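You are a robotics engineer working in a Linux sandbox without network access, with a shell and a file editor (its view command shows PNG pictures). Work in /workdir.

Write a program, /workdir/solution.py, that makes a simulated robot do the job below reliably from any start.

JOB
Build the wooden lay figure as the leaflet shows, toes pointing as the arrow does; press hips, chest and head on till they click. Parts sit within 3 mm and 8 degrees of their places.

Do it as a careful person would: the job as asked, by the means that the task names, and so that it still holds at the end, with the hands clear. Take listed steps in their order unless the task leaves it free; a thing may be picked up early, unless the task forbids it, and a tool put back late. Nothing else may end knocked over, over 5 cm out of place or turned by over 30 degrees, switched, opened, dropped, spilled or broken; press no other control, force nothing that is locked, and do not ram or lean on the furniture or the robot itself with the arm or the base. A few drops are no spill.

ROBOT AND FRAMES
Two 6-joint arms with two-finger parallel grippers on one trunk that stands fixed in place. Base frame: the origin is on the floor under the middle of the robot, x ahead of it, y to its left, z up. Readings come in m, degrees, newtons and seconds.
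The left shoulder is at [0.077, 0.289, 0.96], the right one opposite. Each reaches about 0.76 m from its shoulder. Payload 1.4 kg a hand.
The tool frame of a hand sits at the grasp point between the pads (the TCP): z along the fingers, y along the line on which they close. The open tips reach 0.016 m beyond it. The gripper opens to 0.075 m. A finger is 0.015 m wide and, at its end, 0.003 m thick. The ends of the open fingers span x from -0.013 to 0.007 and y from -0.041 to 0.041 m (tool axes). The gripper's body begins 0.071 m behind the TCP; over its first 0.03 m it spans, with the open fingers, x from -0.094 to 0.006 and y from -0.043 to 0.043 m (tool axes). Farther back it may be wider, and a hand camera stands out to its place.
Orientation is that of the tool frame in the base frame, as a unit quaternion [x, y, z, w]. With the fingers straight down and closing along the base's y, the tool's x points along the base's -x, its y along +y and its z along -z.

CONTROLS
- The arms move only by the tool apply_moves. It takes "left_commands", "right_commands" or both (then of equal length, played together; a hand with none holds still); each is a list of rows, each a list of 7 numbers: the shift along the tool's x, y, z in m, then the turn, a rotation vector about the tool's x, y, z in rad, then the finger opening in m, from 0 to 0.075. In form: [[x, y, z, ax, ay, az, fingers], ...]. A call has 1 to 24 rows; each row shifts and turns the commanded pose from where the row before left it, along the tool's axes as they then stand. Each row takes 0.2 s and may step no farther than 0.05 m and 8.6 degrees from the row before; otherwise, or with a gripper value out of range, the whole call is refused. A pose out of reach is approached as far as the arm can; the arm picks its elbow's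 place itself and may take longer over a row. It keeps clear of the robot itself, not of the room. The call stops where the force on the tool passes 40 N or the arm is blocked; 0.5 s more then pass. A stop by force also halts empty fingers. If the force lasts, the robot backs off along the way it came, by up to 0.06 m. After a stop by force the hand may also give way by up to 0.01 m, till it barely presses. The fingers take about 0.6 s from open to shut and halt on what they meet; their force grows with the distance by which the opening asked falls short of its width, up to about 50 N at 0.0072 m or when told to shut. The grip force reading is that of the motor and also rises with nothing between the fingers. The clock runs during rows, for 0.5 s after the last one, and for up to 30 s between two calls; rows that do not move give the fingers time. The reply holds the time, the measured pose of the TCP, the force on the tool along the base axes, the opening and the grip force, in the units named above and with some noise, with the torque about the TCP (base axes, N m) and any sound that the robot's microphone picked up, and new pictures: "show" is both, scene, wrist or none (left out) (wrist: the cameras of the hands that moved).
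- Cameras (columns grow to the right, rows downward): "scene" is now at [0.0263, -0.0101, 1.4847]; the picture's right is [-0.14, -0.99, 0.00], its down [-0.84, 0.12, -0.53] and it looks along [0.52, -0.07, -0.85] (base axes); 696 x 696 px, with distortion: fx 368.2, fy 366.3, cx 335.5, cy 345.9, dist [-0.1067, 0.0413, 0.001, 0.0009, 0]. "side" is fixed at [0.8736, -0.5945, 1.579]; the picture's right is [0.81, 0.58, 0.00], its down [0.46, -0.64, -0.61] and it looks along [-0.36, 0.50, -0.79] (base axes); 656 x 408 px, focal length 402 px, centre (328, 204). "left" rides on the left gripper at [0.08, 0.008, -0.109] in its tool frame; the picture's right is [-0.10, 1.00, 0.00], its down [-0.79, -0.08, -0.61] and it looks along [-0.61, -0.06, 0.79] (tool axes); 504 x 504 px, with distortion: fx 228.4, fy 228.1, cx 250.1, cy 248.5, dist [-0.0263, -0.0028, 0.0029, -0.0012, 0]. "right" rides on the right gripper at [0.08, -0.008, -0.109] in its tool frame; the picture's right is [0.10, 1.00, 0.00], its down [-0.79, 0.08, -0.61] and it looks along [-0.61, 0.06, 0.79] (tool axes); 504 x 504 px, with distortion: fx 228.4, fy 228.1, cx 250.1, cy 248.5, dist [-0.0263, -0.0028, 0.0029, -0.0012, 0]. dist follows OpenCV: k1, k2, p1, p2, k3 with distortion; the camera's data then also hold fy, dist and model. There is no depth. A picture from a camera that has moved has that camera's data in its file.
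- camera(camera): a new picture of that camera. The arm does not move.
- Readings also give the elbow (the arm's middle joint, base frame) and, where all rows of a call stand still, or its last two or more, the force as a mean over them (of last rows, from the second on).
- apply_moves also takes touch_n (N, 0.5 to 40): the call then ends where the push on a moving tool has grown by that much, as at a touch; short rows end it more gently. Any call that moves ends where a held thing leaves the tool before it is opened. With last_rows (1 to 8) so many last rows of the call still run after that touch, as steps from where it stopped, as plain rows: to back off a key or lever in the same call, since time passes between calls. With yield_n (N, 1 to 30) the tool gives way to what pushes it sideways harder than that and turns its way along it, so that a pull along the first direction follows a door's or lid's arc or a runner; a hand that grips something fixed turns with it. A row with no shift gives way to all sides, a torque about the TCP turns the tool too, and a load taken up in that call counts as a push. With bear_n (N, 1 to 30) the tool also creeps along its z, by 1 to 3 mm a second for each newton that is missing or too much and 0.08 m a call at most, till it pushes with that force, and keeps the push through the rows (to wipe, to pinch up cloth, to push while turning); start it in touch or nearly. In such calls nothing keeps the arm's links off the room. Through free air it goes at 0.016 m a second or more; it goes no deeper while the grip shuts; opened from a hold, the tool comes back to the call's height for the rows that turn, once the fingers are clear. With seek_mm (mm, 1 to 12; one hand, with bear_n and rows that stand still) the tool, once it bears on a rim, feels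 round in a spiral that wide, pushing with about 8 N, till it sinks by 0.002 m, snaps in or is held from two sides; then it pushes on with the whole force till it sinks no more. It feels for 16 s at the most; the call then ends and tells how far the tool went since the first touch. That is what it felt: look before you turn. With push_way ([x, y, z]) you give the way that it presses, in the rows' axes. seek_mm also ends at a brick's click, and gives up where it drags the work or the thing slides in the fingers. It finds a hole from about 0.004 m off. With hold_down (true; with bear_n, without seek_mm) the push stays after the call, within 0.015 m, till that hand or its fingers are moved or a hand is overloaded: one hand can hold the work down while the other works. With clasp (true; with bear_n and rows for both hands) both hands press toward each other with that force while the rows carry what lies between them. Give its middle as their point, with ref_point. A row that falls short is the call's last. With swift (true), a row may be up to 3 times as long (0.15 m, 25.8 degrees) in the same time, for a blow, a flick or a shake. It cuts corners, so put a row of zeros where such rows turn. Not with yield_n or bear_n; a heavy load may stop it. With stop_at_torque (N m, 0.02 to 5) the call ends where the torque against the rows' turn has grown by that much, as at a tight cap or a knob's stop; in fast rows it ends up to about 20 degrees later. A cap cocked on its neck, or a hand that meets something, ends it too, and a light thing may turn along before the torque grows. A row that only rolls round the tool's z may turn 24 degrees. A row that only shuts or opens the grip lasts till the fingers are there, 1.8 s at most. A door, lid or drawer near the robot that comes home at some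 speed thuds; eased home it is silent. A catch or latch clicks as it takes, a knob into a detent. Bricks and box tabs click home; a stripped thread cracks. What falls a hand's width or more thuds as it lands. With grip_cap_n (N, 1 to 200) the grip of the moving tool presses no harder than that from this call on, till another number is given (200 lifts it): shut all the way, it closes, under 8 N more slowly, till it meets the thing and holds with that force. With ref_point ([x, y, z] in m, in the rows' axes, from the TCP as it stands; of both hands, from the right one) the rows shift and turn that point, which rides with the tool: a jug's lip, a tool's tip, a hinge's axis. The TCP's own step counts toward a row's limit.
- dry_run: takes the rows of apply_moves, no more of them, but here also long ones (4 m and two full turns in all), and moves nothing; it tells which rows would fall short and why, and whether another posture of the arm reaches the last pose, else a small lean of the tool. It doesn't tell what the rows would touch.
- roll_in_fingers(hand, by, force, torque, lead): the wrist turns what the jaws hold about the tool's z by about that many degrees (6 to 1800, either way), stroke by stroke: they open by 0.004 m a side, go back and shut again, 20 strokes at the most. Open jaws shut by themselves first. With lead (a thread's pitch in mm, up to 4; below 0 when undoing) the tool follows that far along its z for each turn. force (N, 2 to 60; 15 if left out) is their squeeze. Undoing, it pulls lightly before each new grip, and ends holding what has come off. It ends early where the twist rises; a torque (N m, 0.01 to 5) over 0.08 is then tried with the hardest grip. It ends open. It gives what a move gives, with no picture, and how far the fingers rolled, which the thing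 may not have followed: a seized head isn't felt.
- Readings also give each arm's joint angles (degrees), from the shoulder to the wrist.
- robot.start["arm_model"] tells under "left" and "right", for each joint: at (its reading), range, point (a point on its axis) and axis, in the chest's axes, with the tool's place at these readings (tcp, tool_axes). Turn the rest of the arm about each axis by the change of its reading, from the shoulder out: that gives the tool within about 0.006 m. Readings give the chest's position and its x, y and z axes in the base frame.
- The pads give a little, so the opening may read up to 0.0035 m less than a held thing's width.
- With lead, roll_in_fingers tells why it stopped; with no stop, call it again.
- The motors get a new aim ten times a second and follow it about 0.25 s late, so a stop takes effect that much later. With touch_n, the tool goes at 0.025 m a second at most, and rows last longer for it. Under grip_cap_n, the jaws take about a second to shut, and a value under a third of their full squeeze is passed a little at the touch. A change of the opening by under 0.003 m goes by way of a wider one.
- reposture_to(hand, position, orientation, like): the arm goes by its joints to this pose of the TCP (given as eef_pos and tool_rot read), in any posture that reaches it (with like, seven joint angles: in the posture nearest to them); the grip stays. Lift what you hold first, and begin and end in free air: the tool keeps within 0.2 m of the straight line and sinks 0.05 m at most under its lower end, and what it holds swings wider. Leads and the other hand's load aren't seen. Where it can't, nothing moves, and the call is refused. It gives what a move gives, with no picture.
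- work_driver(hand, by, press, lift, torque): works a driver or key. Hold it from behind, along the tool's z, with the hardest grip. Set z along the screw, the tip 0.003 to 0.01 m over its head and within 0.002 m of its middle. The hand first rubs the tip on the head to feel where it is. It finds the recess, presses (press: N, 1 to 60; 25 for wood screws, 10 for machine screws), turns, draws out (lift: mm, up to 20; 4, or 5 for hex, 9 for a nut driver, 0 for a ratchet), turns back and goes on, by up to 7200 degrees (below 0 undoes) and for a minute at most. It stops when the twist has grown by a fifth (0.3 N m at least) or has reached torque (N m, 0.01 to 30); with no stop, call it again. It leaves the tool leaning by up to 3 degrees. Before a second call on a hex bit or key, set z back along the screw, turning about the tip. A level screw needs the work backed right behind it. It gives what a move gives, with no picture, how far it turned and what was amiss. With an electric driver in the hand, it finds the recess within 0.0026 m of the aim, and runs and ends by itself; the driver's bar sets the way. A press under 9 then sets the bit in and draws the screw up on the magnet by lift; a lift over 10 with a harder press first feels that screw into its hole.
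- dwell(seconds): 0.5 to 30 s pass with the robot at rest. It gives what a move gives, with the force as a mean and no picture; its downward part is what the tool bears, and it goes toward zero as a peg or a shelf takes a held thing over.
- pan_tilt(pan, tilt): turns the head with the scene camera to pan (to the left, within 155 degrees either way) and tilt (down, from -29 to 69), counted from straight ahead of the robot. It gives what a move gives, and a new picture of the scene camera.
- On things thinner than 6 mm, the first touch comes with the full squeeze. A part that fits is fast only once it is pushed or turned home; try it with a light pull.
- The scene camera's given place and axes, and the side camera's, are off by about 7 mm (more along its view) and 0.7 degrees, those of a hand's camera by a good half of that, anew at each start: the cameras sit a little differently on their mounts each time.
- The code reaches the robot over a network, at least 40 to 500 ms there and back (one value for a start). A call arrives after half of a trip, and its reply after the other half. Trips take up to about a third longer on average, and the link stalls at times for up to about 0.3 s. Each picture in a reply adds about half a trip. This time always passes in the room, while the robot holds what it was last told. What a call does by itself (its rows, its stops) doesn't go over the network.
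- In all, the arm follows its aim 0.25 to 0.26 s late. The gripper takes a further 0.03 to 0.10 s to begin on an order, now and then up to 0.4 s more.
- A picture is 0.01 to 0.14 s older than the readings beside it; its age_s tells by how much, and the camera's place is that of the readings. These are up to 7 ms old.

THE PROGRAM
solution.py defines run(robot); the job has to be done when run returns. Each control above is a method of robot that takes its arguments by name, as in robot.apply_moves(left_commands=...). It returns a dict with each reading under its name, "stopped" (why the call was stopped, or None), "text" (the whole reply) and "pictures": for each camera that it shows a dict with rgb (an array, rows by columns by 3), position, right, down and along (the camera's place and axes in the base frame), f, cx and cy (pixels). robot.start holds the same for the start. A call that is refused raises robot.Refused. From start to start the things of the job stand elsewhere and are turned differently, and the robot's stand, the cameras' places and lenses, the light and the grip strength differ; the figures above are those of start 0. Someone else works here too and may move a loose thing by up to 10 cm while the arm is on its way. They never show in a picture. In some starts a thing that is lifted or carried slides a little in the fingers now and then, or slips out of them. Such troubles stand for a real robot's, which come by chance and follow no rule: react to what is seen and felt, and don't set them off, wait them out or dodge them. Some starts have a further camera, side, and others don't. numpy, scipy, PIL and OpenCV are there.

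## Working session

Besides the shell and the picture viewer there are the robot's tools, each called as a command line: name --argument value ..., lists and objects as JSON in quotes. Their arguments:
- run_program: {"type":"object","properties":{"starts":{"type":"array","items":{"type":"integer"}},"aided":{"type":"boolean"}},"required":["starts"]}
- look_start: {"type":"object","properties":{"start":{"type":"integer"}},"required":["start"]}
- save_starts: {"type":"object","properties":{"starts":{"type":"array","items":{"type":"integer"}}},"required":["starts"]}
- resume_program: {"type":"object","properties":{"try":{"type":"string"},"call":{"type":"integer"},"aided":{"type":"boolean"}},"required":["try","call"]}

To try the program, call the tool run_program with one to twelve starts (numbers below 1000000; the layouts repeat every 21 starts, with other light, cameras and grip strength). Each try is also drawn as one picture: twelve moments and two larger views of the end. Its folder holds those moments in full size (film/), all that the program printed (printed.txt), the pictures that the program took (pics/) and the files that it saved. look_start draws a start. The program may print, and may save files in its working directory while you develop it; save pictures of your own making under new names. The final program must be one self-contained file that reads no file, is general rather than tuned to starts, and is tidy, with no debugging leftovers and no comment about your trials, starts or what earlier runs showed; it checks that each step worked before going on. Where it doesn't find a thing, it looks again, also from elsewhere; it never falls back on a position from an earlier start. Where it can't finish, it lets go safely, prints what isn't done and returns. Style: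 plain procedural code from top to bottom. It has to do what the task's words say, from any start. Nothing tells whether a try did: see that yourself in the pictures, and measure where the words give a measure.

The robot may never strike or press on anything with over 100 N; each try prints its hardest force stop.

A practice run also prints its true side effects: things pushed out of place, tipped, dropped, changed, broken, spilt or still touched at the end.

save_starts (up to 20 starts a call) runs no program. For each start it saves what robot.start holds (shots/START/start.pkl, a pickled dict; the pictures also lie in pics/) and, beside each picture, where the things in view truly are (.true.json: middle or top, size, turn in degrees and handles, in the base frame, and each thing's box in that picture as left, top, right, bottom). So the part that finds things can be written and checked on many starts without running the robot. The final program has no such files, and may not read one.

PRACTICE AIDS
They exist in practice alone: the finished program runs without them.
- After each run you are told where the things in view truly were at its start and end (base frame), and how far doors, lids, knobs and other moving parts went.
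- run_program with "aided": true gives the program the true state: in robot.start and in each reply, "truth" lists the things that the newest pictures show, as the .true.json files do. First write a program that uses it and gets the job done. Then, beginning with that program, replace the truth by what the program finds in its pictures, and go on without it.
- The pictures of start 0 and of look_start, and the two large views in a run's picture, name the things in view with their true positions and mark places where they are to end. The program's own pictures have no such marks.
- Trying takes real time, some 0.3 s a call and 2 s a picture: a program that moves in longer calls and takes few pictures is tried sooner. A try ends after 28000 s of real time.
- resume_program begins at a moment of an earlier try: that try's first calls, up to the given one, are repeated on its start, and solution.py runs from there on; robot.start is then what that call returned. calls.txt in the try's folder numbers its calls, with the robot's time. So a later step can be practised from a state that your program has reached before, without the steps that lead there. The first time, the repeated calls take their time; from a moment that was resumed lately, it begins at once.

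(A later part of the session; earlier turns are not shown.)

run_program --starts '[21,23,29,31,32,33,34,35,36,37,39,40]'

```text
start 21: the program ran to its end; ended at 294 s after 172 calls; force stops 0; side effects: none; picture: runs/031_start21/film.png
truly, at the start (base frame, m): figure stand middle [0.558, 0.063, 0.82], turned 174.0 degrees; waist ball middle [0.474, -0.109, 0.746], turned 147.0 degrees; wooden foot middle [0.448, 0.022, 0.745], turned -137.0 degrees; wooden shin middle [0.455, 0.082, 0.763], turned 85.0 degrees; knee ball middle [0.453, -0.067, 0.746], turned 142.0 degrees; wooden thigh middle [0.462, 0.282, 0.766], turned -128.0 degrees; wooden upper arm middle [0.402, -0.265, 0.76], turned 102.0 degrees; wooden forearm middle [0.68, -0.273, 0.756], turned 101.0 degrees; wooden hand middle [0.734, -0.27, 0.753], turned -39.0 degrees; wooden foot middle [0.625, -0.253, 0.745], turned -4.0 degrees; wooden shin middle [0.697, -0.132, 0.763], turned 93.0 degrees; knee ball middle [0.388, -0.069, 0.746], turned 2.0 degrees; wooden thigh middle [0.468, 0.19, 0.766], turned 153.0 degrees; wooden upper arm middle [0.405, -0.353, 0.76], turned 118.0 degrees; wooden forearm middle [0.412, -0.099, 0.756], turned 77.0 degrees; wooden hand middle [0.754, -0.302, 0.753], turned 118.0 degrees
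truly, at the end (base frame, m): figure stand middle [0.558, 0.063, 0.82], turned 174.0 degrees; waist ball middle [0.474, -0.109, 0.746], turned 147.0 degrees; wooden foot middle [0.448, 0.022, 0.745], turned -137.0 degrees; wooden shin middle [0.455, 0.082, 0.763], turned 85.0 degrees; knee ball middle [0.453, -0.067, 0.746], turned 142.0 degrees; wooden thigh middle [0.462, 0.282, 0.766], turned -128.0 degrees; wooden upper arm middle [0.402, -0.265, 0.76], turned 102.0 degrees; wooden forearm middle [0.68, -0.273, 0.756], turned 101.0 degrees; wooden hand middle [0.734, -0.27, 0.753], turned -39.0 degrees; wooden foot middle [0.625, -0.253, 0.745], turned -4.0 degrees; wooden shin middle [0.697, -0.132, 0.763], turned 93.0 degrees; knee ball middle [0.388, -0.069, 0.746], turned 2.0 degrees; wooden thigh middle [0.468, 0.19, 0.766], turned 153.0 degrees; wooden upper arm middle [0.405, -0.353, 0.76], turned 118.0 degrees; wooden forearm middle [0.412, -0.099, 0.756], turned 77.0 degrees; wooden hand middle [0.754, -0.302, 0.753], turned 118.0 degrees
Setback: all the input arrays must have same number of dimensions, but the array at index 0 has 2 dimension(s) and the array at index 1 has 1 dimension(s)
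Setback: all the input arrays must have same number of dimensions, but the array at index 0 has 2 dimension(s) and the array at index 1 has 1 dimension(s)
Setback: all the input arrays must have same number of dimensions, but the array at index 0 has 2 dimension(s) and the array at index 1 has 1 dimension(s)
Setback: all the input arrays must have same number of dimensions, but the array at index 0 has 2 dimension(s) and the array at index 1 has 1 dimension(s)
Setback: all the input arrays must have same number of dimensions, but the array at index 0 has 2 dimension(s) and the array at index 1 has 1 dimension(s)
Setback: all the input arrays must have same number of dimensions, but the array at index 0 has 2 dimension(s) and the array at index 1 has 1 dimension(s)
Setback: all the input arrays must have same number of dimensions, but the array at index 0 has 2 dimension(s) and the array at index 1 has 1 dimension(s)
Not done: foot: not on; foot: not on; shin: not on; shin: not on; knee: not on; knee: not on; thigh: not on; thigh: not on; hips: not on; waist: not on; chest: not on; head: not on; upper arm: not on; upper arm: not on; forearm: not on; forearm: not on; hand: not on; hand: not on

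start 23: the program ran to its end; ended at 335 s after 172 calls; force stops 0; side effects: none; picture: runs/031_start23/film.png
truly, at the start (base frame, m): figure stand middle [0.514, 0.059, 0.82], turned 91.0 degrees; waist ball middle [0.436, -0.445, 0.746], turned -164.0 degrees; wooden foot middle [0.394, 0.12, 0.745], turned -19.0 degrees; wooden shin middle [0.56, -0.12, 0.763], turned 167.0 degrees; knee ball middle [0.647, 0.019, 0.746], turned -37.0 degrees; wooden thigh middle [0.451, 0.374, 0.766], turned -96.0 degrees; wooden upper arm middle [0.42, 0.041, 0.76], turned -8.0 degrees; wooden forearm middle [0.424, -0.232, 0.756], turned 115.0 degrees; wooden hand middle [0.49, -0.268, 0.753], turned -87.0 degrees; wooden foot middle [0.562, 0.405, 0.738], turned 52.0 degrees; wooden shin middle [0.369, -0.087, 0.763], turned -92.0 degrees; knee ball middle [0.633, 0.186, 0.746], turned -139.0 degrees; wooden thigh middle [0.5, 0.346, 0.766], turned -166.0 degrees; wooden upper arm middle [0.549, -0.359, 0.76], turned 122.0 degrees; wooden forearm middle [0.592, -0.389, 0.756], turned -147.0 degrees; wooden hand middle [0.508, -0.348, 0.753], turned -103.0 degrees
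truly, at the end (base frame, m): figure stand middle [0.514, 0.059, 0.82], turned 91.0 degrees; waist ball middle [0.436, -0.445, 0.746], turned -164.0 degrees; wooden foot middle [0.394, 0.12, 0.745], turned -19.0 degrees; wooden shin middle [0.56, -0.12, 0.763], turned 167.0 degrees; knee ball middle [0.647, 0.019, 0.746], turned -37.0 degrees; wooden thigh middle [0.451, 0.374, 0.766], turned -96.0 degrees; wooden upper arm middle [0.42, 0.041, 0.76], turned -8.0 degrees; wooden forearm middle [0.424, -0.232, 0.756], turned 115.0 degrees; wooden hand middle [0.49, -0.268, 0.753], turned -87.0 degrees; wooden foot middle [0.562, 0.405, 0.738], turned 52.0 degrees; wooden shin middle [0.369, -0.087, 0.763], turned -92.0 degrees; knee ball middle [0.633, 0.186, 0.746], turned -139.0 degrees; wooden thigh middle [0.5, 0.346, 0.766], turned -166.0 degrees; wooden upper arm middle [0.549, -0.359, 0.76], turned 122.0 degrees; wooden forearm middle [0.592, -0.389, 0.756], turned -147.0 degrees; wooden hand middle [0.508, -0.348, 0.753], turned -103.0 degrees
Setback: all the input arrays must have same number of dimensions, but the array at index 0 has 2 dimension(s) and the array at index 1 has 1 dimension(s)
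Setback: all the input arrays must have same number of dimensions, but the array at index 0 has 2 dimension(s) and the array at index 1 has 1 dimension(s)
Setback: all the input arrays must have same number of dimensions, but the array at index 0 has 2 dimension(s) and the array at index 1 has 1 dimension(s)
Setback: all the input arrays must have same number of dimensions, but the array at index 0 has 2 dimension(s) and the array at index 1 has 1 dimension(s)
Setback: all the input arrays must have same number of dimensions, but the array at index 0 has 2 dimension(s) and the array at index 1 has 1 dimension(s)
Setback: all the input arrays must have same number of dimensions, but the array at index 0 has 2 dimension(s) and the array at index 1 has 1 dimension(s)
Setback: all the input arrays must have same number of dimensions, but the array at index 0 has 2 dimension(s) and the array at index 1 has 1 dimension(s)
Not done: foot: not on; foot: not on; shin: not on; shin: not on; knee: not on; knee: not on; thigh: not on; thigh: not on; hips: not on; waist: not on; chest: not on; head: not on; upper arm: not on; upper arm: not on; forearm: not on; forearm: not on; hand: not on; hand: not on

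start 29: the program ran to its end; ended at 320 s after 172 calls; force stops 0; side effects: none; picture: runs/031_start29/film.png
truly, at the start (base frame, m): figure stand middle [0.656, 0.095, 0.82], turned -93.0 degrees; waist ball middle [0.636, -0.192, 0.746], turned 34.0 degrees; wooden foot middle [0.531, 0.348, 0.745], turned -23.0 degrees; wooden shin middle [0.487, 0.243, 0.763], turned 8.0 degrees; knee ball middle [0.415, 0.261, 0.746], turned -138.0 degrees; wooden thigh middle [0.447, 0.326, 0.766], turned 45.0 degrees; wooden upper arm middle [0.701, -0.25, 0.76], turned -118.0 degrees; wooden forearm middle [0.759, -0.118, 0.756], turned -89.0 degrees; wooden hand middle [0.558, -0.41, 0.753], turned 120.0 degrees; wooden foot middle [0.544, -0.045, 0.745], turned 132.0 degrees; wooden shin middle [0.423, -0.113, 0.763], turned 135.0 degrees; knee ball middle [0.48, 0.032, 0.746], turned 2.0 degrees; wooden thigh middle [0.49, -0.008, 0.766], turned -72.0 degrees; wooden upper arm middle [0.463, -0.507, 0.751], turned 180.0 degrees; wooden forearm middle [0.687, -0.2, 0.756], turned 130.0 degrees; wooden hand middle [0.511, -0.419, 0.753], turned 152.0 degrees
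truly, at the end (base frame, m): figure stand middle [0.656, 0.095, 0.82], turned -93.0 degrees; waist ball middle [0.636, -0.192, 0.746], turned 34.0 degrees; wooden foot middle [0.531, 0.348, 0.745], turned -23.0 degrees; wooden shin middle [0.487, 0.243, 0.763], turned 8.0 degrees; knee ball middle [0.415, 0.261, 0.746], turned -138.0 degrees; wooden thigh middle [0.447, 0.326, 0.766], turned 45.0 degrees; wooden upper arm middle [0.701, -0.25, 0.76], turned -118.0 degrees; wooden forearm middle [0.759, -0.118, 0.756], turned -89.0 degrees; wooden hand middle [0.558, -0.41, 0.753], turned 120.0 degrees; wooden foot middle [0.544, -0.045, 0.745], turned 132.0 degrees; wooden shin middle [0.423, -0.113, 0.763], turned 135.0 degrees; knee ball middle [0.48, 0.032, 0.746], turned 2.0 degrees; wooden thigh middle [0.49, -0.008, 0.766], turned -72.0 degrees; wooden upper arm middle [0.463, -0.507, 0.751], turned 180.0 degrees; wooden forearm middle [0.687, -0.2, 0.756], turned 130.0 degrees; wooden hand middle [0.511, -0.419, 0.753], turned 152.0 degrees
Setback: all the input arrays must have same number of dimensions, but the array at index 0 has 2 dimension(s) and the array at index 1 has 1 dimension(s)
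Setback: all the input arrays must have same number of dimensions, but the array at index 0 has 2 dimension(s) and the array at index 1 has 1 dimension(s)
Setback: all the input arrays must have same number of dimensions, but the array at index 0 has 2 dimension(s) and the array at index 1 has 1 dimension(s)
Setback: all the input arrays must have same number of dimensions, but the array at index 0 has 2 dimension(s) and the array at index 1 has 1 dimension(s)
Setback: all the input arrays must have same number of dimensions, but the array at index 0 has 2 dimension(s) and the array at index 1 has 1 dimension(s)
Setback: all the input arrays must have same number of dimensions, but the array at index 0 has 2 dimension(s) and the array at index 1 has 1 dimension(s)
Setback: all the input arrays must have same number of dimensions, but the array at index 0 has 2 dimension(s) and the array at index 1 has 1 dimension(s)
Not done: foot: not on; foot: not on; shin: not on; shin: not on; knee: not on; knee: not on; thigh: not on; thigh: not on; hips: not on; waist: not on; chest: not on; head: not on; upper arm: not on; upper arm: not on; forearm: not on; forearm: not on; hand: not on; hand: not on

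start 31: the program ran to its end; ended at 343 s after 172 calls; force stops 0; side effects: none; picture: runs/031_start31/film.png
truly, at the start (base frame, m): figure stand middle [0.419, -0.057, 0.82], turned -133.0 degrees; waist ball middle [0.407, -0.51, 0.74], turned 68.0 degrees; wooden foot middle [0.579, -0.049, 0.745], turned -50.0 degrees; wooden shin middle [0.611, -0.114, 0.763], turned -31.0 degrees; knee ball middle [0.497, 0.119, 0.746], turned 149.0 degrees; wooden thigh middle [0.439, 0.199, 0.766], turned -127.0 degrees; wooden upper arm middle [0.502, 0.068, 0.76], turned -170.0 degrees; wooden forearm middle [0.497, -0.344, 0.756], turned -162.0 degrees; wooden hand middle [0.63, -0.212, 0.753], turned -144.0 degrees; wooden foot middle [0.555, 0.027, 0.745], turned -163.0 degrees; wooden shin middle [0.618, 0.212, 0.763], turned -95.0 degrees; knee ball middle [0.506, 0.325, 0.746], turned 180.0 degrees; wooden thigh middle [0.542, 0.194, 0.766], turned 162.0 degrees; wooden upper arm middle [0.627, -0.176, 0.76], turned 119.0 degrees; wooden forearm middle [0.381, -0.46, 0.756], turned -3.0 degrees; wooden hand middle [0.476, -0.507, 0.745], turned -153.0 degrees
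truly, at the end (base frame, m): figure stand middle [0.419, -0.057, 0.82], turned -133.0 degrees; waist ball middle [0.407, -0.51, 0.74], turned 68.0 degrees; wooden foot middle [0.579, -0.049, 0.745], turned -50.0 degrees; wooden shin middle [0.611, -0.114, 0.763], turned -31.0 degrees; knee ball middle [0.497, 0.119, 0.746], turned 149.0 degrees; wooden thigh middle [0.439, 0.199, 0.766], turned -127.0 degrees; wooden upper arm middle [0.502, 0.068, 0.76], turned -170.0 degrees; wooden forearm middle [0.497, -0.344, 0.756], turned -162.0 degrees; wooden hand middle [0.63, -0.212, 0.753], turned -144.0 degrees; wooden foot middle [0.555, 0.027, 0.745], turned -163.0 degrees; wooden shin middle [0.618, 0.212, 0.763], turned -95.0 degrees; knee ball middle [0.506, 0.325, 0.746], turned 180.0 degrees; wooden thigh middle [0.542, 0.194, 0.766], turned 162.0 degrees; wooden upper arm middle [0.627, -0.176, 0.76], turned 119.0 degrees; wooden forearm middle [0.381, -0.46, 0.756], turned -3.0 degrees; wooden hand middle [0.476, -0.507, 0.745], turned -153.0 degrees
Setback: all the input arrays must have same number of dimensions, but the array at index 0 has 2 dimension(s) and the array at index 1 has 1 dimension(s)
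Setback: all the input arrays must have same number of dimensions, but the array at index 0 has 2 dimension(s) and the array at index 1 has 1 dimension(s)
Setback: all the input arrays must have same number of dimensions, but the array at index 0 has 2 dimension(s) and the array at index 1 has 1 dimension(s)
Setback: all the input arrays must have same number of dimensions, but the array at index 0 has 2 dimension(s) and the array at index 1 has 1 dimension(s)
Setback: all the input arrays must have same number of dimensions, but the array at index 0 has 2 dimension(s) and the array at index 1 has 1 dimension(s)
Setback: all the input arrays must have same number of dimensions, but the array at index 0 has 2 dimension(s) and the array at index 1 has 1 dimension(s)
Setback: all the input arrays must have same number of dimensions, but the array at index 0 has 2 dimension(s) and the array at index 1 has 1 dimension(s)
Not done: foot: not on; foot: not on; shin: not on; shin: not on; knee: not on; knee: not on; thigh: not on; thigh: not on; hips: not on; waist: not on; chest: not on; head: not on; upper arm: not on; upper arm: not on; forearm: not on; forearm: not on; hand: not on; hand: not on

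start 32: the program ran to its end; ended at 343 s after 172 calls; force stops 0; side effects: none; picture: runs/031_start32/film.png
truly, at the start (base frame, m): figure stand middle [0.575, -0.12, 0.82], turned -180.0 degrees; waist ball middle [0.607, -0.582, 0.737], turned -65.0 degrees; wooden foot middle [0.381, 0.269, 0.745], turned 55.0 degrees; wooden shin middle [0.4, -0.178, 0.763], turned 178.0 degrees; knee ball middle [0.446, -0.073, 0.746], turned -123.0 degrees; wooden thigh middle [0.563, 0.18, 0.766], turned 20.0 degrees; wooden upper arm middle [0.593, -0.335, 0.76], turned 143.0 degrees; wooden forearm middle [0.444, -0.158, 0.756], turned 4.0 degrees; wooden hand middle [0.458, -0.363, 0.753], turned 96.0 degrees; wooden foot middle [0.674, -0.215, 0.745], turned -10.0 degrees; wooden shin middle [0.453, -0.119, 0.763], turned 152.0 degrees; knee ball middle [0.625, 0.124, 0.746], turned -36.0 degrees; wooden thigh middle [0.404, 0.084, 0.766], turned -72.0 degrees; wooden upper arm middle [0.615, -0.494, 0.76], turned -15.0 degrees; wooden forearm middle [0.366, -0.514, 0.756], turned -3.0 degrees; wooden hand middle [0.368, -0.378, 0.753], turned -104.0 degrees
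truly, at the end (base frame, m): figure stand middle [0.575, -0.12, 0.82], turned -180.0 degrees; waist ball middle [0.607, -0.582, 0.737], turned -65.0 degrees; wooden foot middle [0.381, 0.269, 0.745], turned 55.0 degrees; wooden shin middle [0.4, -0.178, 0.763], turned 178.0 degrees; knee ball middle [0.446, -0.073, 0.746], turned -123.0 degrees; wooden thigh middle [0.563, 0.18, 0.766], turned 20.0 degrees; wooden upper arm middle [0.593, -0.335, 0.76], turned 143.0 degrees; wooden forearm middle [0.444, -0.158, 0.756], turned 4.0 degrees; wooden hand middle [0.458, -0.363, 0.753], turned 96.0 degrees; wooden foot middle [0.674, -0.215, 0.745], turned -10.0 degrees; wooden shin middle [0.453, -0.119, 0.763], turned 152.0 degrees; knee ball middle [0.625, 0.124, 0.746], turned -36.0 degrees; wooden thigh middle [0.404, 0.084, 0.766], turned -72.0 degrees; wooden upper arm middle [0.615, -0.494, 0.76], turned -15.0 degrees; wooden forearm middle [0.366, -0.514, 0.756], turned -3.0 degrees; wooden hand middle [0.368, -0.378, 0.753], turned -104.0 degrees
Setback: all the input arrays must have same number of dimensions, but the array at index 0 has 2 dimension(s) and the array at index 1 has 1 dimension(s)
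Setback: all the input arrays must have same number of dimensions, but the array at index 0 has 2 dimension(s) and the array at index 1 has 1 dimension(s)
Setback: all the input arrays must have same number of dimensions, but the array at index 0 has 2 dimension(s) and the array at index 1 has 1 dimension(s)
Setback: all the input arrays must have same number of dimensions, but the array at index 0 has 2 dimension(s) and the array at index 1 has 1 dimension(s)
Setback: all the input arrays must have same number of dimensions, but the array at index 0 has 2 dimension(s) and the array at index 1 has 1 dimension(s)
Setback: all the input arrays must have same number of dimensions, but the array at index 0 has 2 dimension(s) and the array at index 1 has 1 dimension(s)
Setback: all the input arrays must have same number of dimensions, but the array at index 0 has 2 dimension(s) and the array at index 1 has 1 dimension(s)
Not done: foot: not on; foot: not on; shin: not on; shin: not on; knee: not on; knee: not on; thigh: not on; thigh: not on; hips: not on; waist: not on; chest: not on; head: not on; upper arm: not on; upper arm: not on; forearm: not on; forearm: not on; hand: not on; hand: not on

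start 33: the program ran to its end; ended at 324 s after 172 calls; force stops 0; side effects: none; picture: runs/031_start33/film.png
truly, at the start (base frame, m): figure stand middle [0.407, 0.089, 0.82], turned 41.0 degrees; waist ball middle [0.542, -0.007, 0.746], turned -73.0 degrees; wooden foot middle [0.515, 0.369, 0.745], turned -157.0 degrees; wooden shin middle [0.43, 0.459, 0.763], turned 109.0 degrees; knee ball middle [0.529, 0.156, 0.746], turned 20.0 degrees; wooden thigh middle [0.497, 0.245, 0.766], turned -83.0 degrees; wooden upper arm middle [0.547, 0.069, 0.76], turned 103.0 degrees; wooden forearm middle [0.399, -0.371, 0.736], turned -2.0 degrees; wooden hand middle [0.679, -0.171, 0.753], turned 49.0 degrees; wooden foot middle [0.41, 0.369, 0.745], turned 29.0 degrees; wooden shin middle [0.33, 0.463, 0.763], turned -179.0 degrees; knee ball middle [0.372, 0.297, 0.746], turned -7.0 degrees; wooden thigh middle [0.46, 0.359, 0.766], turned 144.0 degrees; wooden upper arm middle [0.415, -0.243, 0.76], turned 75.0 degrees; wooden forearm middle [0.435, -0.377, 0.747], turned 164.0 degrees; wooden hand middle [0.521, -0.299, 0.753], turned -55.0 degrees
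truly, at the end (base frame, m): figure stand middle [0.407, 0.089, 0.82], turned 41.0 degrees; waist ball middle [0.542, -0.007, 0.746], turned -73.0 degrees; wooden foot middle [0.515, 0.369, 0.745], turned -157.0 degrees; wooden shin middle [0.43, 0.459, 0.763], turned 109.0 degrees; knee ball middle [0.529, 0.156, 0.746], turned 20.0 degrees; wooden thigh middle [0.497, 0.245, 0.766], turned -83.0 degrees; wooden upper arm middle [0.547, 0.069, 0.76], turned 103.0 degrees; wooden forearm middle [0.399, -0.371, 0.736], turned -2.0 degrees; wooden hand middle [0.679, -0.171, 0.753], turned 49.0 degrees; wooden foot middle [0.41, 0.369, 0.745], turned 29.0 degrees; wooden shin middle [0.33, 0.463, 0.763], turned -179.0 degrees; knee ball middle [0.372, 0.297, 0.746], turned -7.0 degrees; wooden thigh middle [0.46, 0.359, 0.766], turned 144.0 degrees; wooden upper arm middle [0.415, -0.243, 0.76], turned 75.0 degrees; wooden forearm middle [0.435, -0.377, 0.747], turned 164.0 degrees; wooden hand middle [0.521, -0.299, 0.753], turned -55.0 degrees
Setback: all the input arrays must have same number of dimensions, but the array at index 0 has 2 dimension(s) and the array at index 1 has 1 dimension(s)
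Setback: all the input arrays must have same number of dimensions, but the array at index 0 has 2 dimension(s) and the array at index 1 has 1 dimension(s)
Setback: all the input arrays must have same number of dimensions, but the array at index 0 has 2 dimension(s) and the array at index 1 has 1 dimension(s)
Setback: all the input arrays must have same number of dimensions, but the array at index 0 has 2 dimension(s) and the array at index 1 has 1 dimension(s)
Setback: all the input arrays must have same number of dimensions, but the array at index 0 has 2 dimension(s) and the array at index 1 has 1 dimension(s)
Setback: all the input arrays must have same number of dimensions, but the array at index 0 has 2 dimension(s) and the array at index 1 has 1 dimension(s)
Setback: all the input arrays must have same number of dimensions, but the array at index 0 has 2 dimension(s) and the array at index 1 has 1 dimension(s)
Not done: foot: not on; foot: not on; shin: not on; shin: not on; knee: not on; knee: not on; thigh: not on; thigh: not on; hips: not on; waist: not on; chest: not on; head: not on; upper arm: not on; upper arm: not on; forearm: not on; forearm: not on; hand: not on; hand: not on

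start 34: the program ran to its end; ended at 373 s after 172 calls; force stops 0; side effects: none; picture: runs/031_start34/film.png
truly, at the start (base frame, m): figure stand middle [0.424, -0.026, 0.82], turned -85.0 degrees; waist ball middle [0.449, -0.315, 0.746], turned -1.0 degrees; wooden foot middle [0.408, 0.294, 0.745], turned -54.0 degrees; wooden shin middle [0.546, 0.263, 0.763], turned 7.0 degrees; knee ball middle [0.513, 0.382, 0.746], turned -61.0 degrees; wooden thigh middle [0.559, 0.335, 0.766], turned -136.0 degrees; wooden upper arm middle [0.427, 0.152, 0.76], turned 140.0 degrees; wooden forearm middle [0.646, -0.417, 0.756], turned -78.0 degrees; wooden hand middle [0.539, -0.2, 0.753], turned 19.0 degrees; wooden foot middle [0.476, 0.155, 0.745], turned 138.0 degrees; wooden shin middle [0.556, 0.18, 0.763], turned -73.0 degrees; knee ball middle [0.658, 0.186, 0.746], turned 55.0 degrees; wooden thigh middle [0.605, 0.256, 0.766], turned 24.0 degrees; wooden upper arm middle [0.588, -0.39, 0.76], turned 105.0 degrees; wooden forearm middle [0.428, -0.39, 0.756], turned -116.0 degrees; wooden hand middle [0.655, -0.386, 0.753], turned -25.0 degrees
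truly, at the end (base frame, m): figure stand middle [0.424, -0.026, 0.82], turned -85.0 degrees; waist ball middle [0.449, -0.315, 0.746], turned -1.0 degrees; wooden foot middle [0.408, 0.294, 0.745], turned -54.0 degrees; wooden shin middle [0.546, 0.263, 0.763], turned 7.0 degrees; knee ball middle [0.513, 0.382, 0.746], turned -61.0 degrees; wooden thigh middle [0.559, 0.335, 0.766], turned -136.0 degrees; wooden upper arm middle [0.427, 0.152, 0.76], turned 140.0 degrees; wooden forearm middle [0.646, -0.417, 0.756], turned -78.0 degrees; wooden hand middle [0.539, -0.2, 0.753], turned 19.0 degrees; wooden foot middle [0.476, 0.155, 0.745], turned 138.0 degrees; wooden shin middle [0.556, 0.18, 0.763], turned -73.0 degrees; knee ball middle [0.658, 0.186, 0.746], turned 55.0 degrees; wooden thigh middle [0.605, 0.256, 0.766], turned 24.0 degrees; wooden upper arm middle [0.588, -0.39, 0.76], turned 105.0 degrees; wooden forearm middle [0.428, -0.39, 0.756], turned -116.0 degrees; wooden hand middle [0.655, -0.386, 0.753], turned -25.0 degrees
Setback: all the input arrays must have same number of dimensions, but the array at index 0 has 2 dimension(s) and the array at index 1 has 1 dimension(s)
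Setback: all the input arrays must have same number of dimensions, but the array at index 0 has 2 dimension(s) and the array at index 1 has 1 dimension(s)
Setback: all the input arrays must have same number of dimensions, but the array at index 0 has 2 dimension(s) and the array at index 1 has 1 dimension(s)
Setback: all the input arrays must have same number of dimensions, but the array at index 0 has 2 dimension(s) and the array at index 1 has 1 dimension(s)
Setback: all the input arrays must have same number of dimensions, but the array at index 0 has 2 dimension(s) and the array at index 1 has 1 dimension(s)
Setback: all the input arrays must have same number of dimensions, but the array at index 0 has 2 dimension(s) and the array at index 1 has 1 dimension(s)
Setback: all the input arrays must have same number of dimensions, but the array at index 0 has 2 dimension(s) and the array at index 1 has 1 dimension(s)
Not done: foot: not on; foot: not on; shin: not on; shin: not on; knee: not on; knee: not on; thigh: not on; thigh: not on; hips: not on; waist: not on; chest: not on; head: not on; upper arm: not on; upper arm: not on; forearm: not on; forearm: not on; hand: not on; hand: not on

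start 35: the program ran to its end; ended at 325 s after 172 calls; force stops 0; side effects: none; picture: runs/031_start35/film.png
truly, at the start (base frame, m): figure stand middle [0.509, -0.048, 0.82], turned 74.0 degrees; waist ball middle [0.574, -0.458, 0.741], turned 144.0 degrees; wooden foot middle [0.458, 0.065, 0.745], turned 124.0 degrees; wooden shin middle [0.525, 0.291, 0.763], turned 143.0 degrees; knee ball middle [0.309, -0.042, 0.746], turned -16.0 degrees; wooden thigh middle [0.595, 0.077, 0.766], turned -63.0 degrees; wooden upper arm middle [0.457, -0.459, 0.751], turned 8.0 degrees; wooden forearm middle [0.317, -0.175, 0.756], turned -63.0 degrees; wooden hand middle [0.594, -0.413, 0.753], turned 102.0 degrees; wooden foot middle [0.329, 0.138, 0.745], turned 46.0 degrees; wooden shin middle [0.357, 0.062, 0.763], turned 75.0 degrees; knee ball middle [0.553, 0.233, 0.746], turned 79.0 degrees; wooden thigh middle [0.556, 0.153, 0.766], turned -168.0 degrees; wooden upper arm middle [0.599, -0.154, 0.76], turned 53.0 degrees; wooden hand middle [0.54, -0.174, 0.753], turned -81.0 degrees; hip block middle [0.425, -0.167, 0.767], turned -3.0 degrees
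truly, at the end (base frame, m): figure stand middle [0.509, -0.048, 0.82], turned 74.0 degrees; waist ball middle [0.574, -0.458, 0.741], turned 144.0 degrees; wooden foot middle [0.458, 0.065, 0.745], turned 124.0 degrees; wooden shin middle [0.525, 0.291, 0.763], turned 143.0 degrees; knee ball middle [0.309, -0.042, 0.746], turned -16.0 degrees; wooden thigh middle [0.595, 0.077, 0.766], turned -63.0 degrees; wooden upper arm middle [0.457, -0.459, 0.751], turned 8.0 degrees; wooden forearm middle [0.317, -0.175, 0.756], turned -63.0 degrees; wooden hand middle [0.594, -0.413, 0.753], turned 102.0 degrees; wooden foot middle [0.329, 0.138, 0.745], turned 46.0 degrees; wooden shin middle [0.357, 0.062, 0.763], turned 75.0 degrees; knee ball middle [0.553, 0.233, 0.746], turned 79.0 degrees; wooden thigh middle [0.556, 0.153, 0.766], turned -168.0 degrees; wooden upper arm middle [0.599, -0.154, 0.76], turned 53.0 degrees; wooden forearm middle [0.518, -0.379, 0.756], turned 104.0 degrees; wooden hand middle [0.54, -0.174, 0.753], turned -81.0 degrees
Setback: all the input arrays must have same number of dimensions, but the array at index 0 has 2 dimension(s) and the array at index 1 has 1 dimension(s)
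Setback: all the input arrays must have same number of dimensions, but the array at index 0 has 2 dimension(s) and the array at index 1 has 1 dimension(s)
Setback: all the input arrays must have same number of dimensions, but the array at index 0 has 2 dimension(s) and the array at index 1 has 1 dimension(s)
Setback: all the input arrays must have same number of dimensions, but the array at index 0 has 2 dimension(s) and the array at index 1 has 1 dimension(s)
Setback: all the input arrays must have same number of dimensions, but the array at index 0 has 2 dimension(s) and the array at index 1 has 1 dimension(s)
Setback: all the input arrays must have same number of dimensions, but the array at index 0 has 2 dimension(s) and the array at index 1 has 1 dimension(s)
Setback: all the input arrays must have same number of dimensions, but the array at index 0 has 2 dimension(s) and the array at index 1 has 1 dimension(s)
Not done: foot: not on; foot: not on; shin: not on; shin: not on; knee: not on; knee: not on; thigh: not on; thigh: not on; hips: not on; waist: not on; chest: not on; head: not on; upper arm: not on; upper arm: not on; forearm: not on; forearm: not on; hand: not on; hand: not on

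start 36: the program ran to its end; ended at 337 s after 172 calls; force stops 0; side effects: none; picture: runs/031_start36/film.png
truly, at the start (base frame, m): figure stand middle [0.594, -0.015, 0.82], turned -91.0 degrees; waist ball middle [0.562, -0.406, 0.746], turned -110.0 degrees; wooden foot middle [0.595, 0.192, 0.745], turned 150.0 degrees; wooden shin middle [0.492, 0.404, 0.763], turned -52.0 degrees; knee ball middle [0.472, 0.036, 0.746], turned 164.0 degrees; wooden thigh middle [0.425, 0.185, 0.766], turned -155.0 degrees; wooden upper arm middle [0.694, -0.393, 0.76], turned -81.0 degrees; wooden forearm middle [0.584, -0.159, 0.756], turned 127.0 degrees; wooden hand middle [0.468, -0.403, 0.753], turned -117.0 degrees; wooden foot middle [0.437, 0.388, 0.745], turned -23.0 degrees; wooden shin middle [0.406, 0.028, 0.763], turned -180.0 degrees; knee ball middle [0.607, 0.073, 0.746], turned 26.0 degrees; wooden thigh middle [0.5, 0.191, 0.766], turned -98.0 degrees; wooden upper arm middle [0.399, -0.181, 0.76], turned -8.0 degrees; wooden forearm middle [0.623, -0.177, 0.756], turned 164.0 degrees; wooden hand middle [0.559, -0.098, 0.753], turned -4.0 degrees
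truly, at the end (base frame, m): figure stand middle [0.594, -0.015, 0.82], turned -91.0 degrees; waist ball middle [0.562, -0.406, 0.746], turned -110.0 degrees; wooden foot middle [0.595, 0.192, 0.745], turned 150.0 degrees; wooden shin middle [0.492, 0.404, 0.763], turned -52.0 degrees; knee ball middle [0.472, 0.036, 0.746], turned 164.0 degrees; wooden thigh middle [0.425, 0.185, 0.766], turned -155.0 degrees; wooden upper arm middle [0.694, -0.393, 0.76], turned -81.0 degrees; wooden forearm middle [0.584, -0.159, 0.756], turned 127.0 degrees; wooden hand middle [0.468, -0.403, 0.753], turned -117.0 degrees; wooden foot middle [0.437, 0.388, 0.745], turned -23.0 degrees; wooden shin middle [0.406, 0.028, 0.763], turned -180.0 degrees; knee ball middle [0.607, 0.073, 0.746], turned 26.0 degrees; wooden thigh middle [0.5, 0.191, 0.766], turned -98.0 degrees; wooden upper arm middle [0.399, -0.181, 0.76], turned -8.0 degrees; wooden forearm middle [0.623, -0.177, 0.756], turned 164.0 degrees; wooden hand middle [0.559, -0.098, 0.753], turned -4.0 degrees
Setback: all the input arrays must have same number of dimensions, but the array at index 0 has 2 dimension(s) and the array at index 1 has 1 dimension(s)
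Setback: all the input arrays must have same number of dimensions, but the array at index 0 has 2 dimension(s) and the array at index 1 has 1 dimension(s)
Setback: all the input arrays must have same number of dimensions, but the array at index 0 has 2 dimension(s) and the array at index 1 has 1 dimension(s)
Setback: all the input arrays must have same number of dimensions, but the array at index 0 has 2 dimension(s) and the array at index 1 has 1 dimension(s)
Setback: all the input arrays must have same number of dimensions, but the array at index 0 has 2 dimension(s) and the array at index 1 has 1 dimension(s)
Setback: all the input arrays must have same number of dimensions, but the array at index 0 has 2 dimension(s) and the array at index 1 has 1 dimension(s)
Setback: all the input arrays must have same number of dimensions, but the array at index 0 has 2 dimension(s) and the array at index 1 has 1 dimension(s)
Not done: foot: not on; foot: not on; shin: not on; shin: not on; knee: not on; knee: not on; thigh: not on; thigh: not on; hips: not on; waist: not on; chest: not on; head: not on; upper arm: not on; upper arm: not on; forearm: not on; forearm: not on; hand: not on; hand: not on

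start 37: the program ran to its end; ended at 336 s after 172 calls; force stops 0; side effects: none; picture: runs/031_start37/film.png
truly, at the start (base frame, m): figure stand middle [0.443, 0.004, 0.82], turned -34.0 degrees; waist ball middle [0.504, -0.155, 0.746], turned -30.0 degrees; wooden foot middle [0.198, 0.12, 0.745], turned 152.0 degrees; wooden shin middle [0.473, 0.2, 0.763], turned 28.0 degrees; knee ball middle [0.527, 0.125, 0.746], turned 30.0 degrees; wooden thigh middle [0.224, 0.074, 0.766], turned -70.0 degrees; wooden upper arm middle [0.622, -0.195, 0.76], turned -114.0 degrees; wooden forearm middle [0.545, -0.036, 0.756], turned 71.0 degrees; wooden hand middle [0.49, -0.196, 0.753], turned 163.0 degrees; wooden foot middle [0.378, 0.095, 0.745], turned 98.0 degrees; wooden shin middle [0.389, 0.21, 0.763], turned 44.0 degrees; knee ball middle [0.572, 0.14, 0.746], turned -157.0 degrees; wooden thigh middle [0.301, 0.025, 0.766], turned 126.0 degrees; wooden upper arm middle [0.77, -0.111, 0.76], turned -57.0 degrees; wooden forearm middle [0.631, -0.274, 0.756], turned -39.0 degrees; wooden hand middle [0.566, -0.156, 0.753], turned 101.0 degrees
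truly, at the end (base frame, m): figure stand middle [0.443, 0.004, 0.82], turned -34.0 degrees; waist ball middle [0.504, -0.155, 0.746], turned -30.0 degrees; wooden foot middle [0.198, 0.12, 0.745], turned 152.0 degrees; wooden shin middle [0.473, 0.2, 0.763], turned 28.0 degrees; knee ball middle [0.527, 0.125, 0.746], turned 30.0 degrees; wooden thigh middle [0.224, 0.074, 0.766], turned -70.0 degrees; wooden upper arm middle [0.622, -0.195, 0.76], turned -114.0 degrees; wooden forearm middle [0.545, -0.036, 0.756], turned 71.0 degrees; wooden hand middle [0.49, -0.196, 0.753], turned 163.0 degrees; wooden foot middle [0.378, 0.095, 0.745], turned 98.0 degrees; wooden shin middle [0.389, 0.21, 0.763], turned 44.0 degrees; knee ball middle [0.572, 0.14, 0.746], turned -157.0 degrees; wooden thigh middle [0.301, 0.025, 0.766], turned 126.0 degrees; wooden upper arm middle [0.77, -0.111, 0.76], turned -57.0 degrees; wooden forearm middle [0.631, -0.274, 0.756], turned -39.0 degrees; wooden hand middle [0.566, -0.156, 0.753], turned 101.0 degrees
Setback: all the input arrays must have same number of dimensions, but the array at index 0 has 2 dimension(s) and the array at index 1 has 1 dimension(s)
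Setback: all the input arrays must have same number of dimensions, but the array at index 0 has 2 dimension(s) and the array at index 1 has 1 dimension(s)
Setback: all the input arrays must have same number of dimensions, but the array at index 0 has 2 dimension(s) and the array at index 1 has 1 dimension(s)
Setback: all the input arrays must have same number of dimensions, but the array at index 0 has 2 dimension(s) and the array at index 1 has 1 dimension(s)
Setback: all the input arrays must have same number of dimensions, but the array at index 0 has 2 dimension(s) and the array at index 1 has 1 dimension(s)
Setback: all the input arrays must have same number of dimensions, but the array at index 0 has 2 dimension(s) and the array at index 1 has 1 dimension(s)
Setback: all the input arrays must have same number of dimensions, but the array at index 0 has 2 dimension(s) and the array at index 1 has 1 dimension(s)
Not done: foot: not on; foot: not on; shin: not on; shin: not on; knee: not on; knee: not on; thigh: not on; thigh: not on; hips: not on; waist: not on; chest: not on; head: not on; upper arm: not on; upper arm: not on; forearm: not on; forearm: not on; hand: not on; hand: not on

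start 39: the program ran to its end; ended at 381 s after 172 calls; force stops 0; side effects: none; picture: runs/031_start39/film.png
truly, at the start (base frame, m): figure stand middle [0.55, 0.104, 0.82], turned 147.0 degrees; waist ball middle [0.48, -0.398, 0.746], turned -31.0 degrees; wooden foot middle [0.409, 0.108, 0.745], turned 179.0 degrees; wooden shin middle [0.351, -0.061, 0.763], turned -148.0 degrees; knee ball middle [0.476, 0.398, 0.746], turned 22.0 degrees; wooden thigh middle [0.533, 0.424, 0.766], turned 56.0 degrees; wooden upper arm middle [0.531, -0.284, 0.76], turned -147.0 degrees; wooden forearm middle [0.361, 0.008, 0.756], turned -104.0 degrees; wooden hand middle [0.64, -0.299, 0.753], turned -81.0 degrees; wooden foot middle [0.625, -0.098, 0.745], turned -45.0 degrees; wooden shin middle [0.413, 0.028, 0.763], turned 154.0 degrees; knee ball middle [0.416, 0.211, 0.746], turned -77.0 degrees; wooden thigh middle [0.393, 0.299, 0.766], turned 158.0 degrees; wooden upper arm middle [0.359, -0.153, 0.76], turned -101.0 degrees; wooden forearm middle [0.396, -0.219, 0.756], turned 72.0 degrees; wooden hand middle [0.512, -0.066, 0.753], turned 12.0 degrees
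truly, at the end (base frame, m): figure stand middle [0.55, 0.104, 0.82], turned 147.0 degrees; waist ball middle [0.48, -0.398, 0.746], turned -31.0 degrees; wooden foot middle [0.409, 0.108, 0.745], turned 179.0 degrees; wooden shin middle [0.351, -0.061, 0.763], turned -148.0 degrees; knee ball middle [0.476, 0.398, 0.746], turned 22.0 degrees; wooden thigh middle [0.533, 0.424, 0.766], turned 56.0 degrees; wooden upper arm middle [0.531, -0.284, 0.76], turned -147.0 degrees; wooden forearm middle [0.361, 0.008, 0.756], turned -104.0 degrees; wooden hand middle [0.64, -0.299, 0.753], turned -81.0 degrees; wooden foot middle [0.625, -0.098, 0.745], turned -45.0 degrees; wooden shin middle [0.413, 0.028, 0.763], turned 154.0 degrees; knee ball middle [0.416, 0.211, 0.746], turned -77.0 degrees; wooden thigh middle [0.393, 0.299, 0.766], turned 158.0 degrees; wooden upper arm middle [0.359, -0.153, 0.76], turned -101.0 degrees; wooden forearm middle [0.396, -0.219, 0.756], turned 72.0 degrees; wooden hand middle [0.512, -0.066, 0.753], turned 12.0 degrees
Setback: all the input arrays must have same number of dimensions, but the array at index 0 has 2 dimension(s) and the array at index 1 has 1 dimension(s)
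Setback: all the input arrays must have same number of dimensions, but the array at index 0 has 2 dimension(s) and the array at index 1 has 1 dimension(s)
Setback: all the input arrays must have same number of dimensions, but the array at index 0 has 2 dimension(s) and the array at index 1 has 1 dimension(s)
Setback: all the input arrays must have same number of dimensions, but the array at index 0 has 2 dimension(s) and the array at index 1 has 1 dimension(s)
Setback: all the input arrays must have same number of dimensions, but the array at index 0 has 2 dimension(s) and the array at index 1 has 1 dimension(s)
Setback: all the input arrays must have same number of dimensions, but the array at index 0 has 2 dimension(s) and the array at index 1 has 1 dimension(s)
Setback: all the input arrays must have same number of dimensions, but the array at index 0 has 2 dimension(s) and the array at index 1 has 1 dimension(s)
Not done: foot: not on; foot: not on; shin: not on; shin: not on; knee: not on; knee: not on; thigh: not on; thigh: not on; hips: not on; waist: not on; chest: not on; head: not on; upper arm: not on; upper arm: not on; forearm: not on; forearm: not on; hand: not on; hand: not on

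start 40: the program ran to its end; ended at 310 s after 172 calls; force stops 0; side effects: none; picture: runs/031_start40/film.png
truly, at the start (base frame, m): figure stand middle [0.581, -0.057, 0.82], turned 175.0 degrees; waist ball middle [0.735, -0.102, 0.746], turned 132.0 degrees; wooden foot middle [0.675, 0.13, 0.745], turned -175.0 degrees; wooden shin middle [0.406, -0.035, 0.763], turned -158.0 degrees; knee ball middle [0.439, 0.053, 0.746], turned -26.0 degrees; wooden thigh middle [0.488, 0.366, 0.766], turned -7.0 degrees; wooden upper arm middle [0.467, -0.381, 0.76], turned 131.0 degrees; wooden forearm middle [0.577, -0.397, 0.756], turned 110.0 degrees; wooden hand middle [0.496, -0.201, 0.753], turned -34.0 degrees; wooden foot middle [0.622, 0.132, 0.745], turned -127.0 degrees; wooden shin middle [0.514, 0.258, 0.763], turned 80.0 degrees; knee ball middle [0.676, 0.212, 0.746], turned -74.0 degrees; wooden thigh middle [0.44, 0.155, 0.766], turned 1.0 degrees; wooden upper arm middle [0.421, -0.139, 0.76], turned 122.0 degrees; wooden forearm middle [0.438, -0.203, 0.756], turned -77.0 degrees; wooden hand middle [0.553, -0.35, 0.753], turned 33.0 degrees
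truly, at the end (base frame, m): figure stand middle [0.581, -0.057, 0.82], turned 175.0 degrees; waist ball middle [0.735, -0.102, 0.746], turned 132.0 degrees; wooden foot middle [0.675, 0.13, 0.745], turned -175.0 degrees; wooden shin middle [0.406, -0.035, 0.763], turned -158.0 degrees; knee ball middle [0.439, 0.053, 0.746], turned -26.0 degrees; wooden thigh middle [0.488, 0.366, 0.766], turned -7.0 degrees; wooden upper arm middle [0.467, -0.381, 0.76], turned 131.0 degrees; wooden forearm middle [0.577, -0.397, 0.756], turned 110.0 degrees; wooden hand middle [0.496, -0.201, 0.753], turned -34.0 degrees; wooden foot middle [0.622, 0.132, 0.745], turned -127.0 degrees; wooden shin middle [0.514, 0.258, 0.763], turned 80.0 degrees; knee ball middle [0.676, 0.212, 0.746], turned -74.0 degrees; wooden thigh middle [0.44, 0.155, 0.766], turned 1.0 degrees; wooden upper arm middle [0.421, -0.139, 0.76], turned 122.0 degrees; wooden forearm middle [0.438, -0.203, 0.756], turned -77.0 degrees; wooden hand middle [0.553, -0.35, 0.753], turned 33.0 degrees
Setback: all the input arrays must have same number of dimensions, but the array at index 0 has 2 dimension(s) and the array at index 1 has 1 dimension(s)
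Setback: all the input arrays must have same number of dimensions, but the array at index 0 has 2 dimension(s) and the array at index 1 has 1 dimension(s)
Setback: all the input arrays must have same number of dimensions, but the array at index 0 has 2 dimension(s) and the array at index 1 has 1 dimension(s)
Setback: all the input arrays must have same number of dimensions, but the array at index 0 has 2 dimension(s) and the array at index 1 has 1 dimension(s)
Setback: all the input arrays must have same number of dimensions, but the array at index 0 has 2 dimension(s) and the array at index 1 has 1 dimension(s)
Setback: all the input arrays must have same number of dimensions, but the array at index 0 has 2 dimension(s) and the array at index 1 has 1 dimension(s)
Setback: all the input arrays must have same number of dimensions, but the array at index 0 has 2 dimension(s) and the array at index 1 has 1 dimension(s)
Not done: foot: not on; foot: not on; shin: not on; shin: not on; knee: not on; knee: not on; thigh: not on; thigh: not on; hips: not on; waist: not on; chest: not on; head: not on; upper arm: not on; upper arm: not on; forearm: not on; forearm: not on; hand: not on; hand: not on
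```

```bash
cd /workdir; tail -30 runs/031_start21/log/trace.txt; wc -l src/*.py
```

```text
Traceback (most recent call last):
  File "solution.py", line 2252, in g
    try: return f(*a, **k)
                ~^^^^^^^^^
  File "solution.py", line 2179, in recover
    survey()
    ~~~~~~^^
  File "solution.py", line 2273, in survey
    _survey(); trace(*[_say(t) if t.state != 'lost' else t.kind + ' LOST' for t in world.things])
    ~~~~~~~^^
  File "solution.py", line 2252, in g
    try: return f(*a, **k)
                ~^^^^^^^^^
  File "solution.py", line 1577, in survey
    recognise(views[:len(things)], things)
    ~~~~~~~~~^^^^^^^^^^^^^^^^^^^^^^^^^^^^^
  File "solution.py", line 965, in recognise
    for kind, T in guesses(sights, place, sorted({t.kind for t in things})) if sights else ():
                   ~~~~~~~^^^^^^^^^^^^^^^^^^^^^^^^^^^^^^^^^^^^^^^^^^^^^^^^^
  File "solution.py", line 888, in guesses
    scores = np.mean([cover(*sight, SHAPES[kind], poses, NEARBY) for sight in sights[:3]], axis=0)
                      ~~~~~^^^^^^^^^^^^^^^^^^^^^^^^^^^^^^^^^^^^^
  File "solution.py", line 869, in cover
    pixels, depth = project(view, centre + np.r_[np.zeros((1, 3)), offsets])
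                                           ~~~~~^^^^^^^^^^^^^^^^^^^^^^^^^^^
ValueError: all the input arrays must have same number of dimensions, but the array at index 0 has 2 dimension(s) and the array at index 1 has 1 dimension(s)
[ 171    290s cpu  18] CAUGHT all the input arrays must have same number of dimensions, but the array at index 0 has 2 dimension(s) and the array at index 1 has 1 dimension(s)
[ 172    294s cpu  18] end; real 431 MB 194
   126 src/10_head.py
    87 src/20_parts.py
    90 src/30_arm.py
   162 src/40_filter.py
   285 src/50_measure.py
    38 src/55_mat.py
   194 src/57_recognise.py
   133 src/60_space.py
   181 src/65_motion.py
   196 src/70_plan.py
   193 src/75_survey.py
   390 src/80_act.py
   136 src/90_run.py
  2211 total
```

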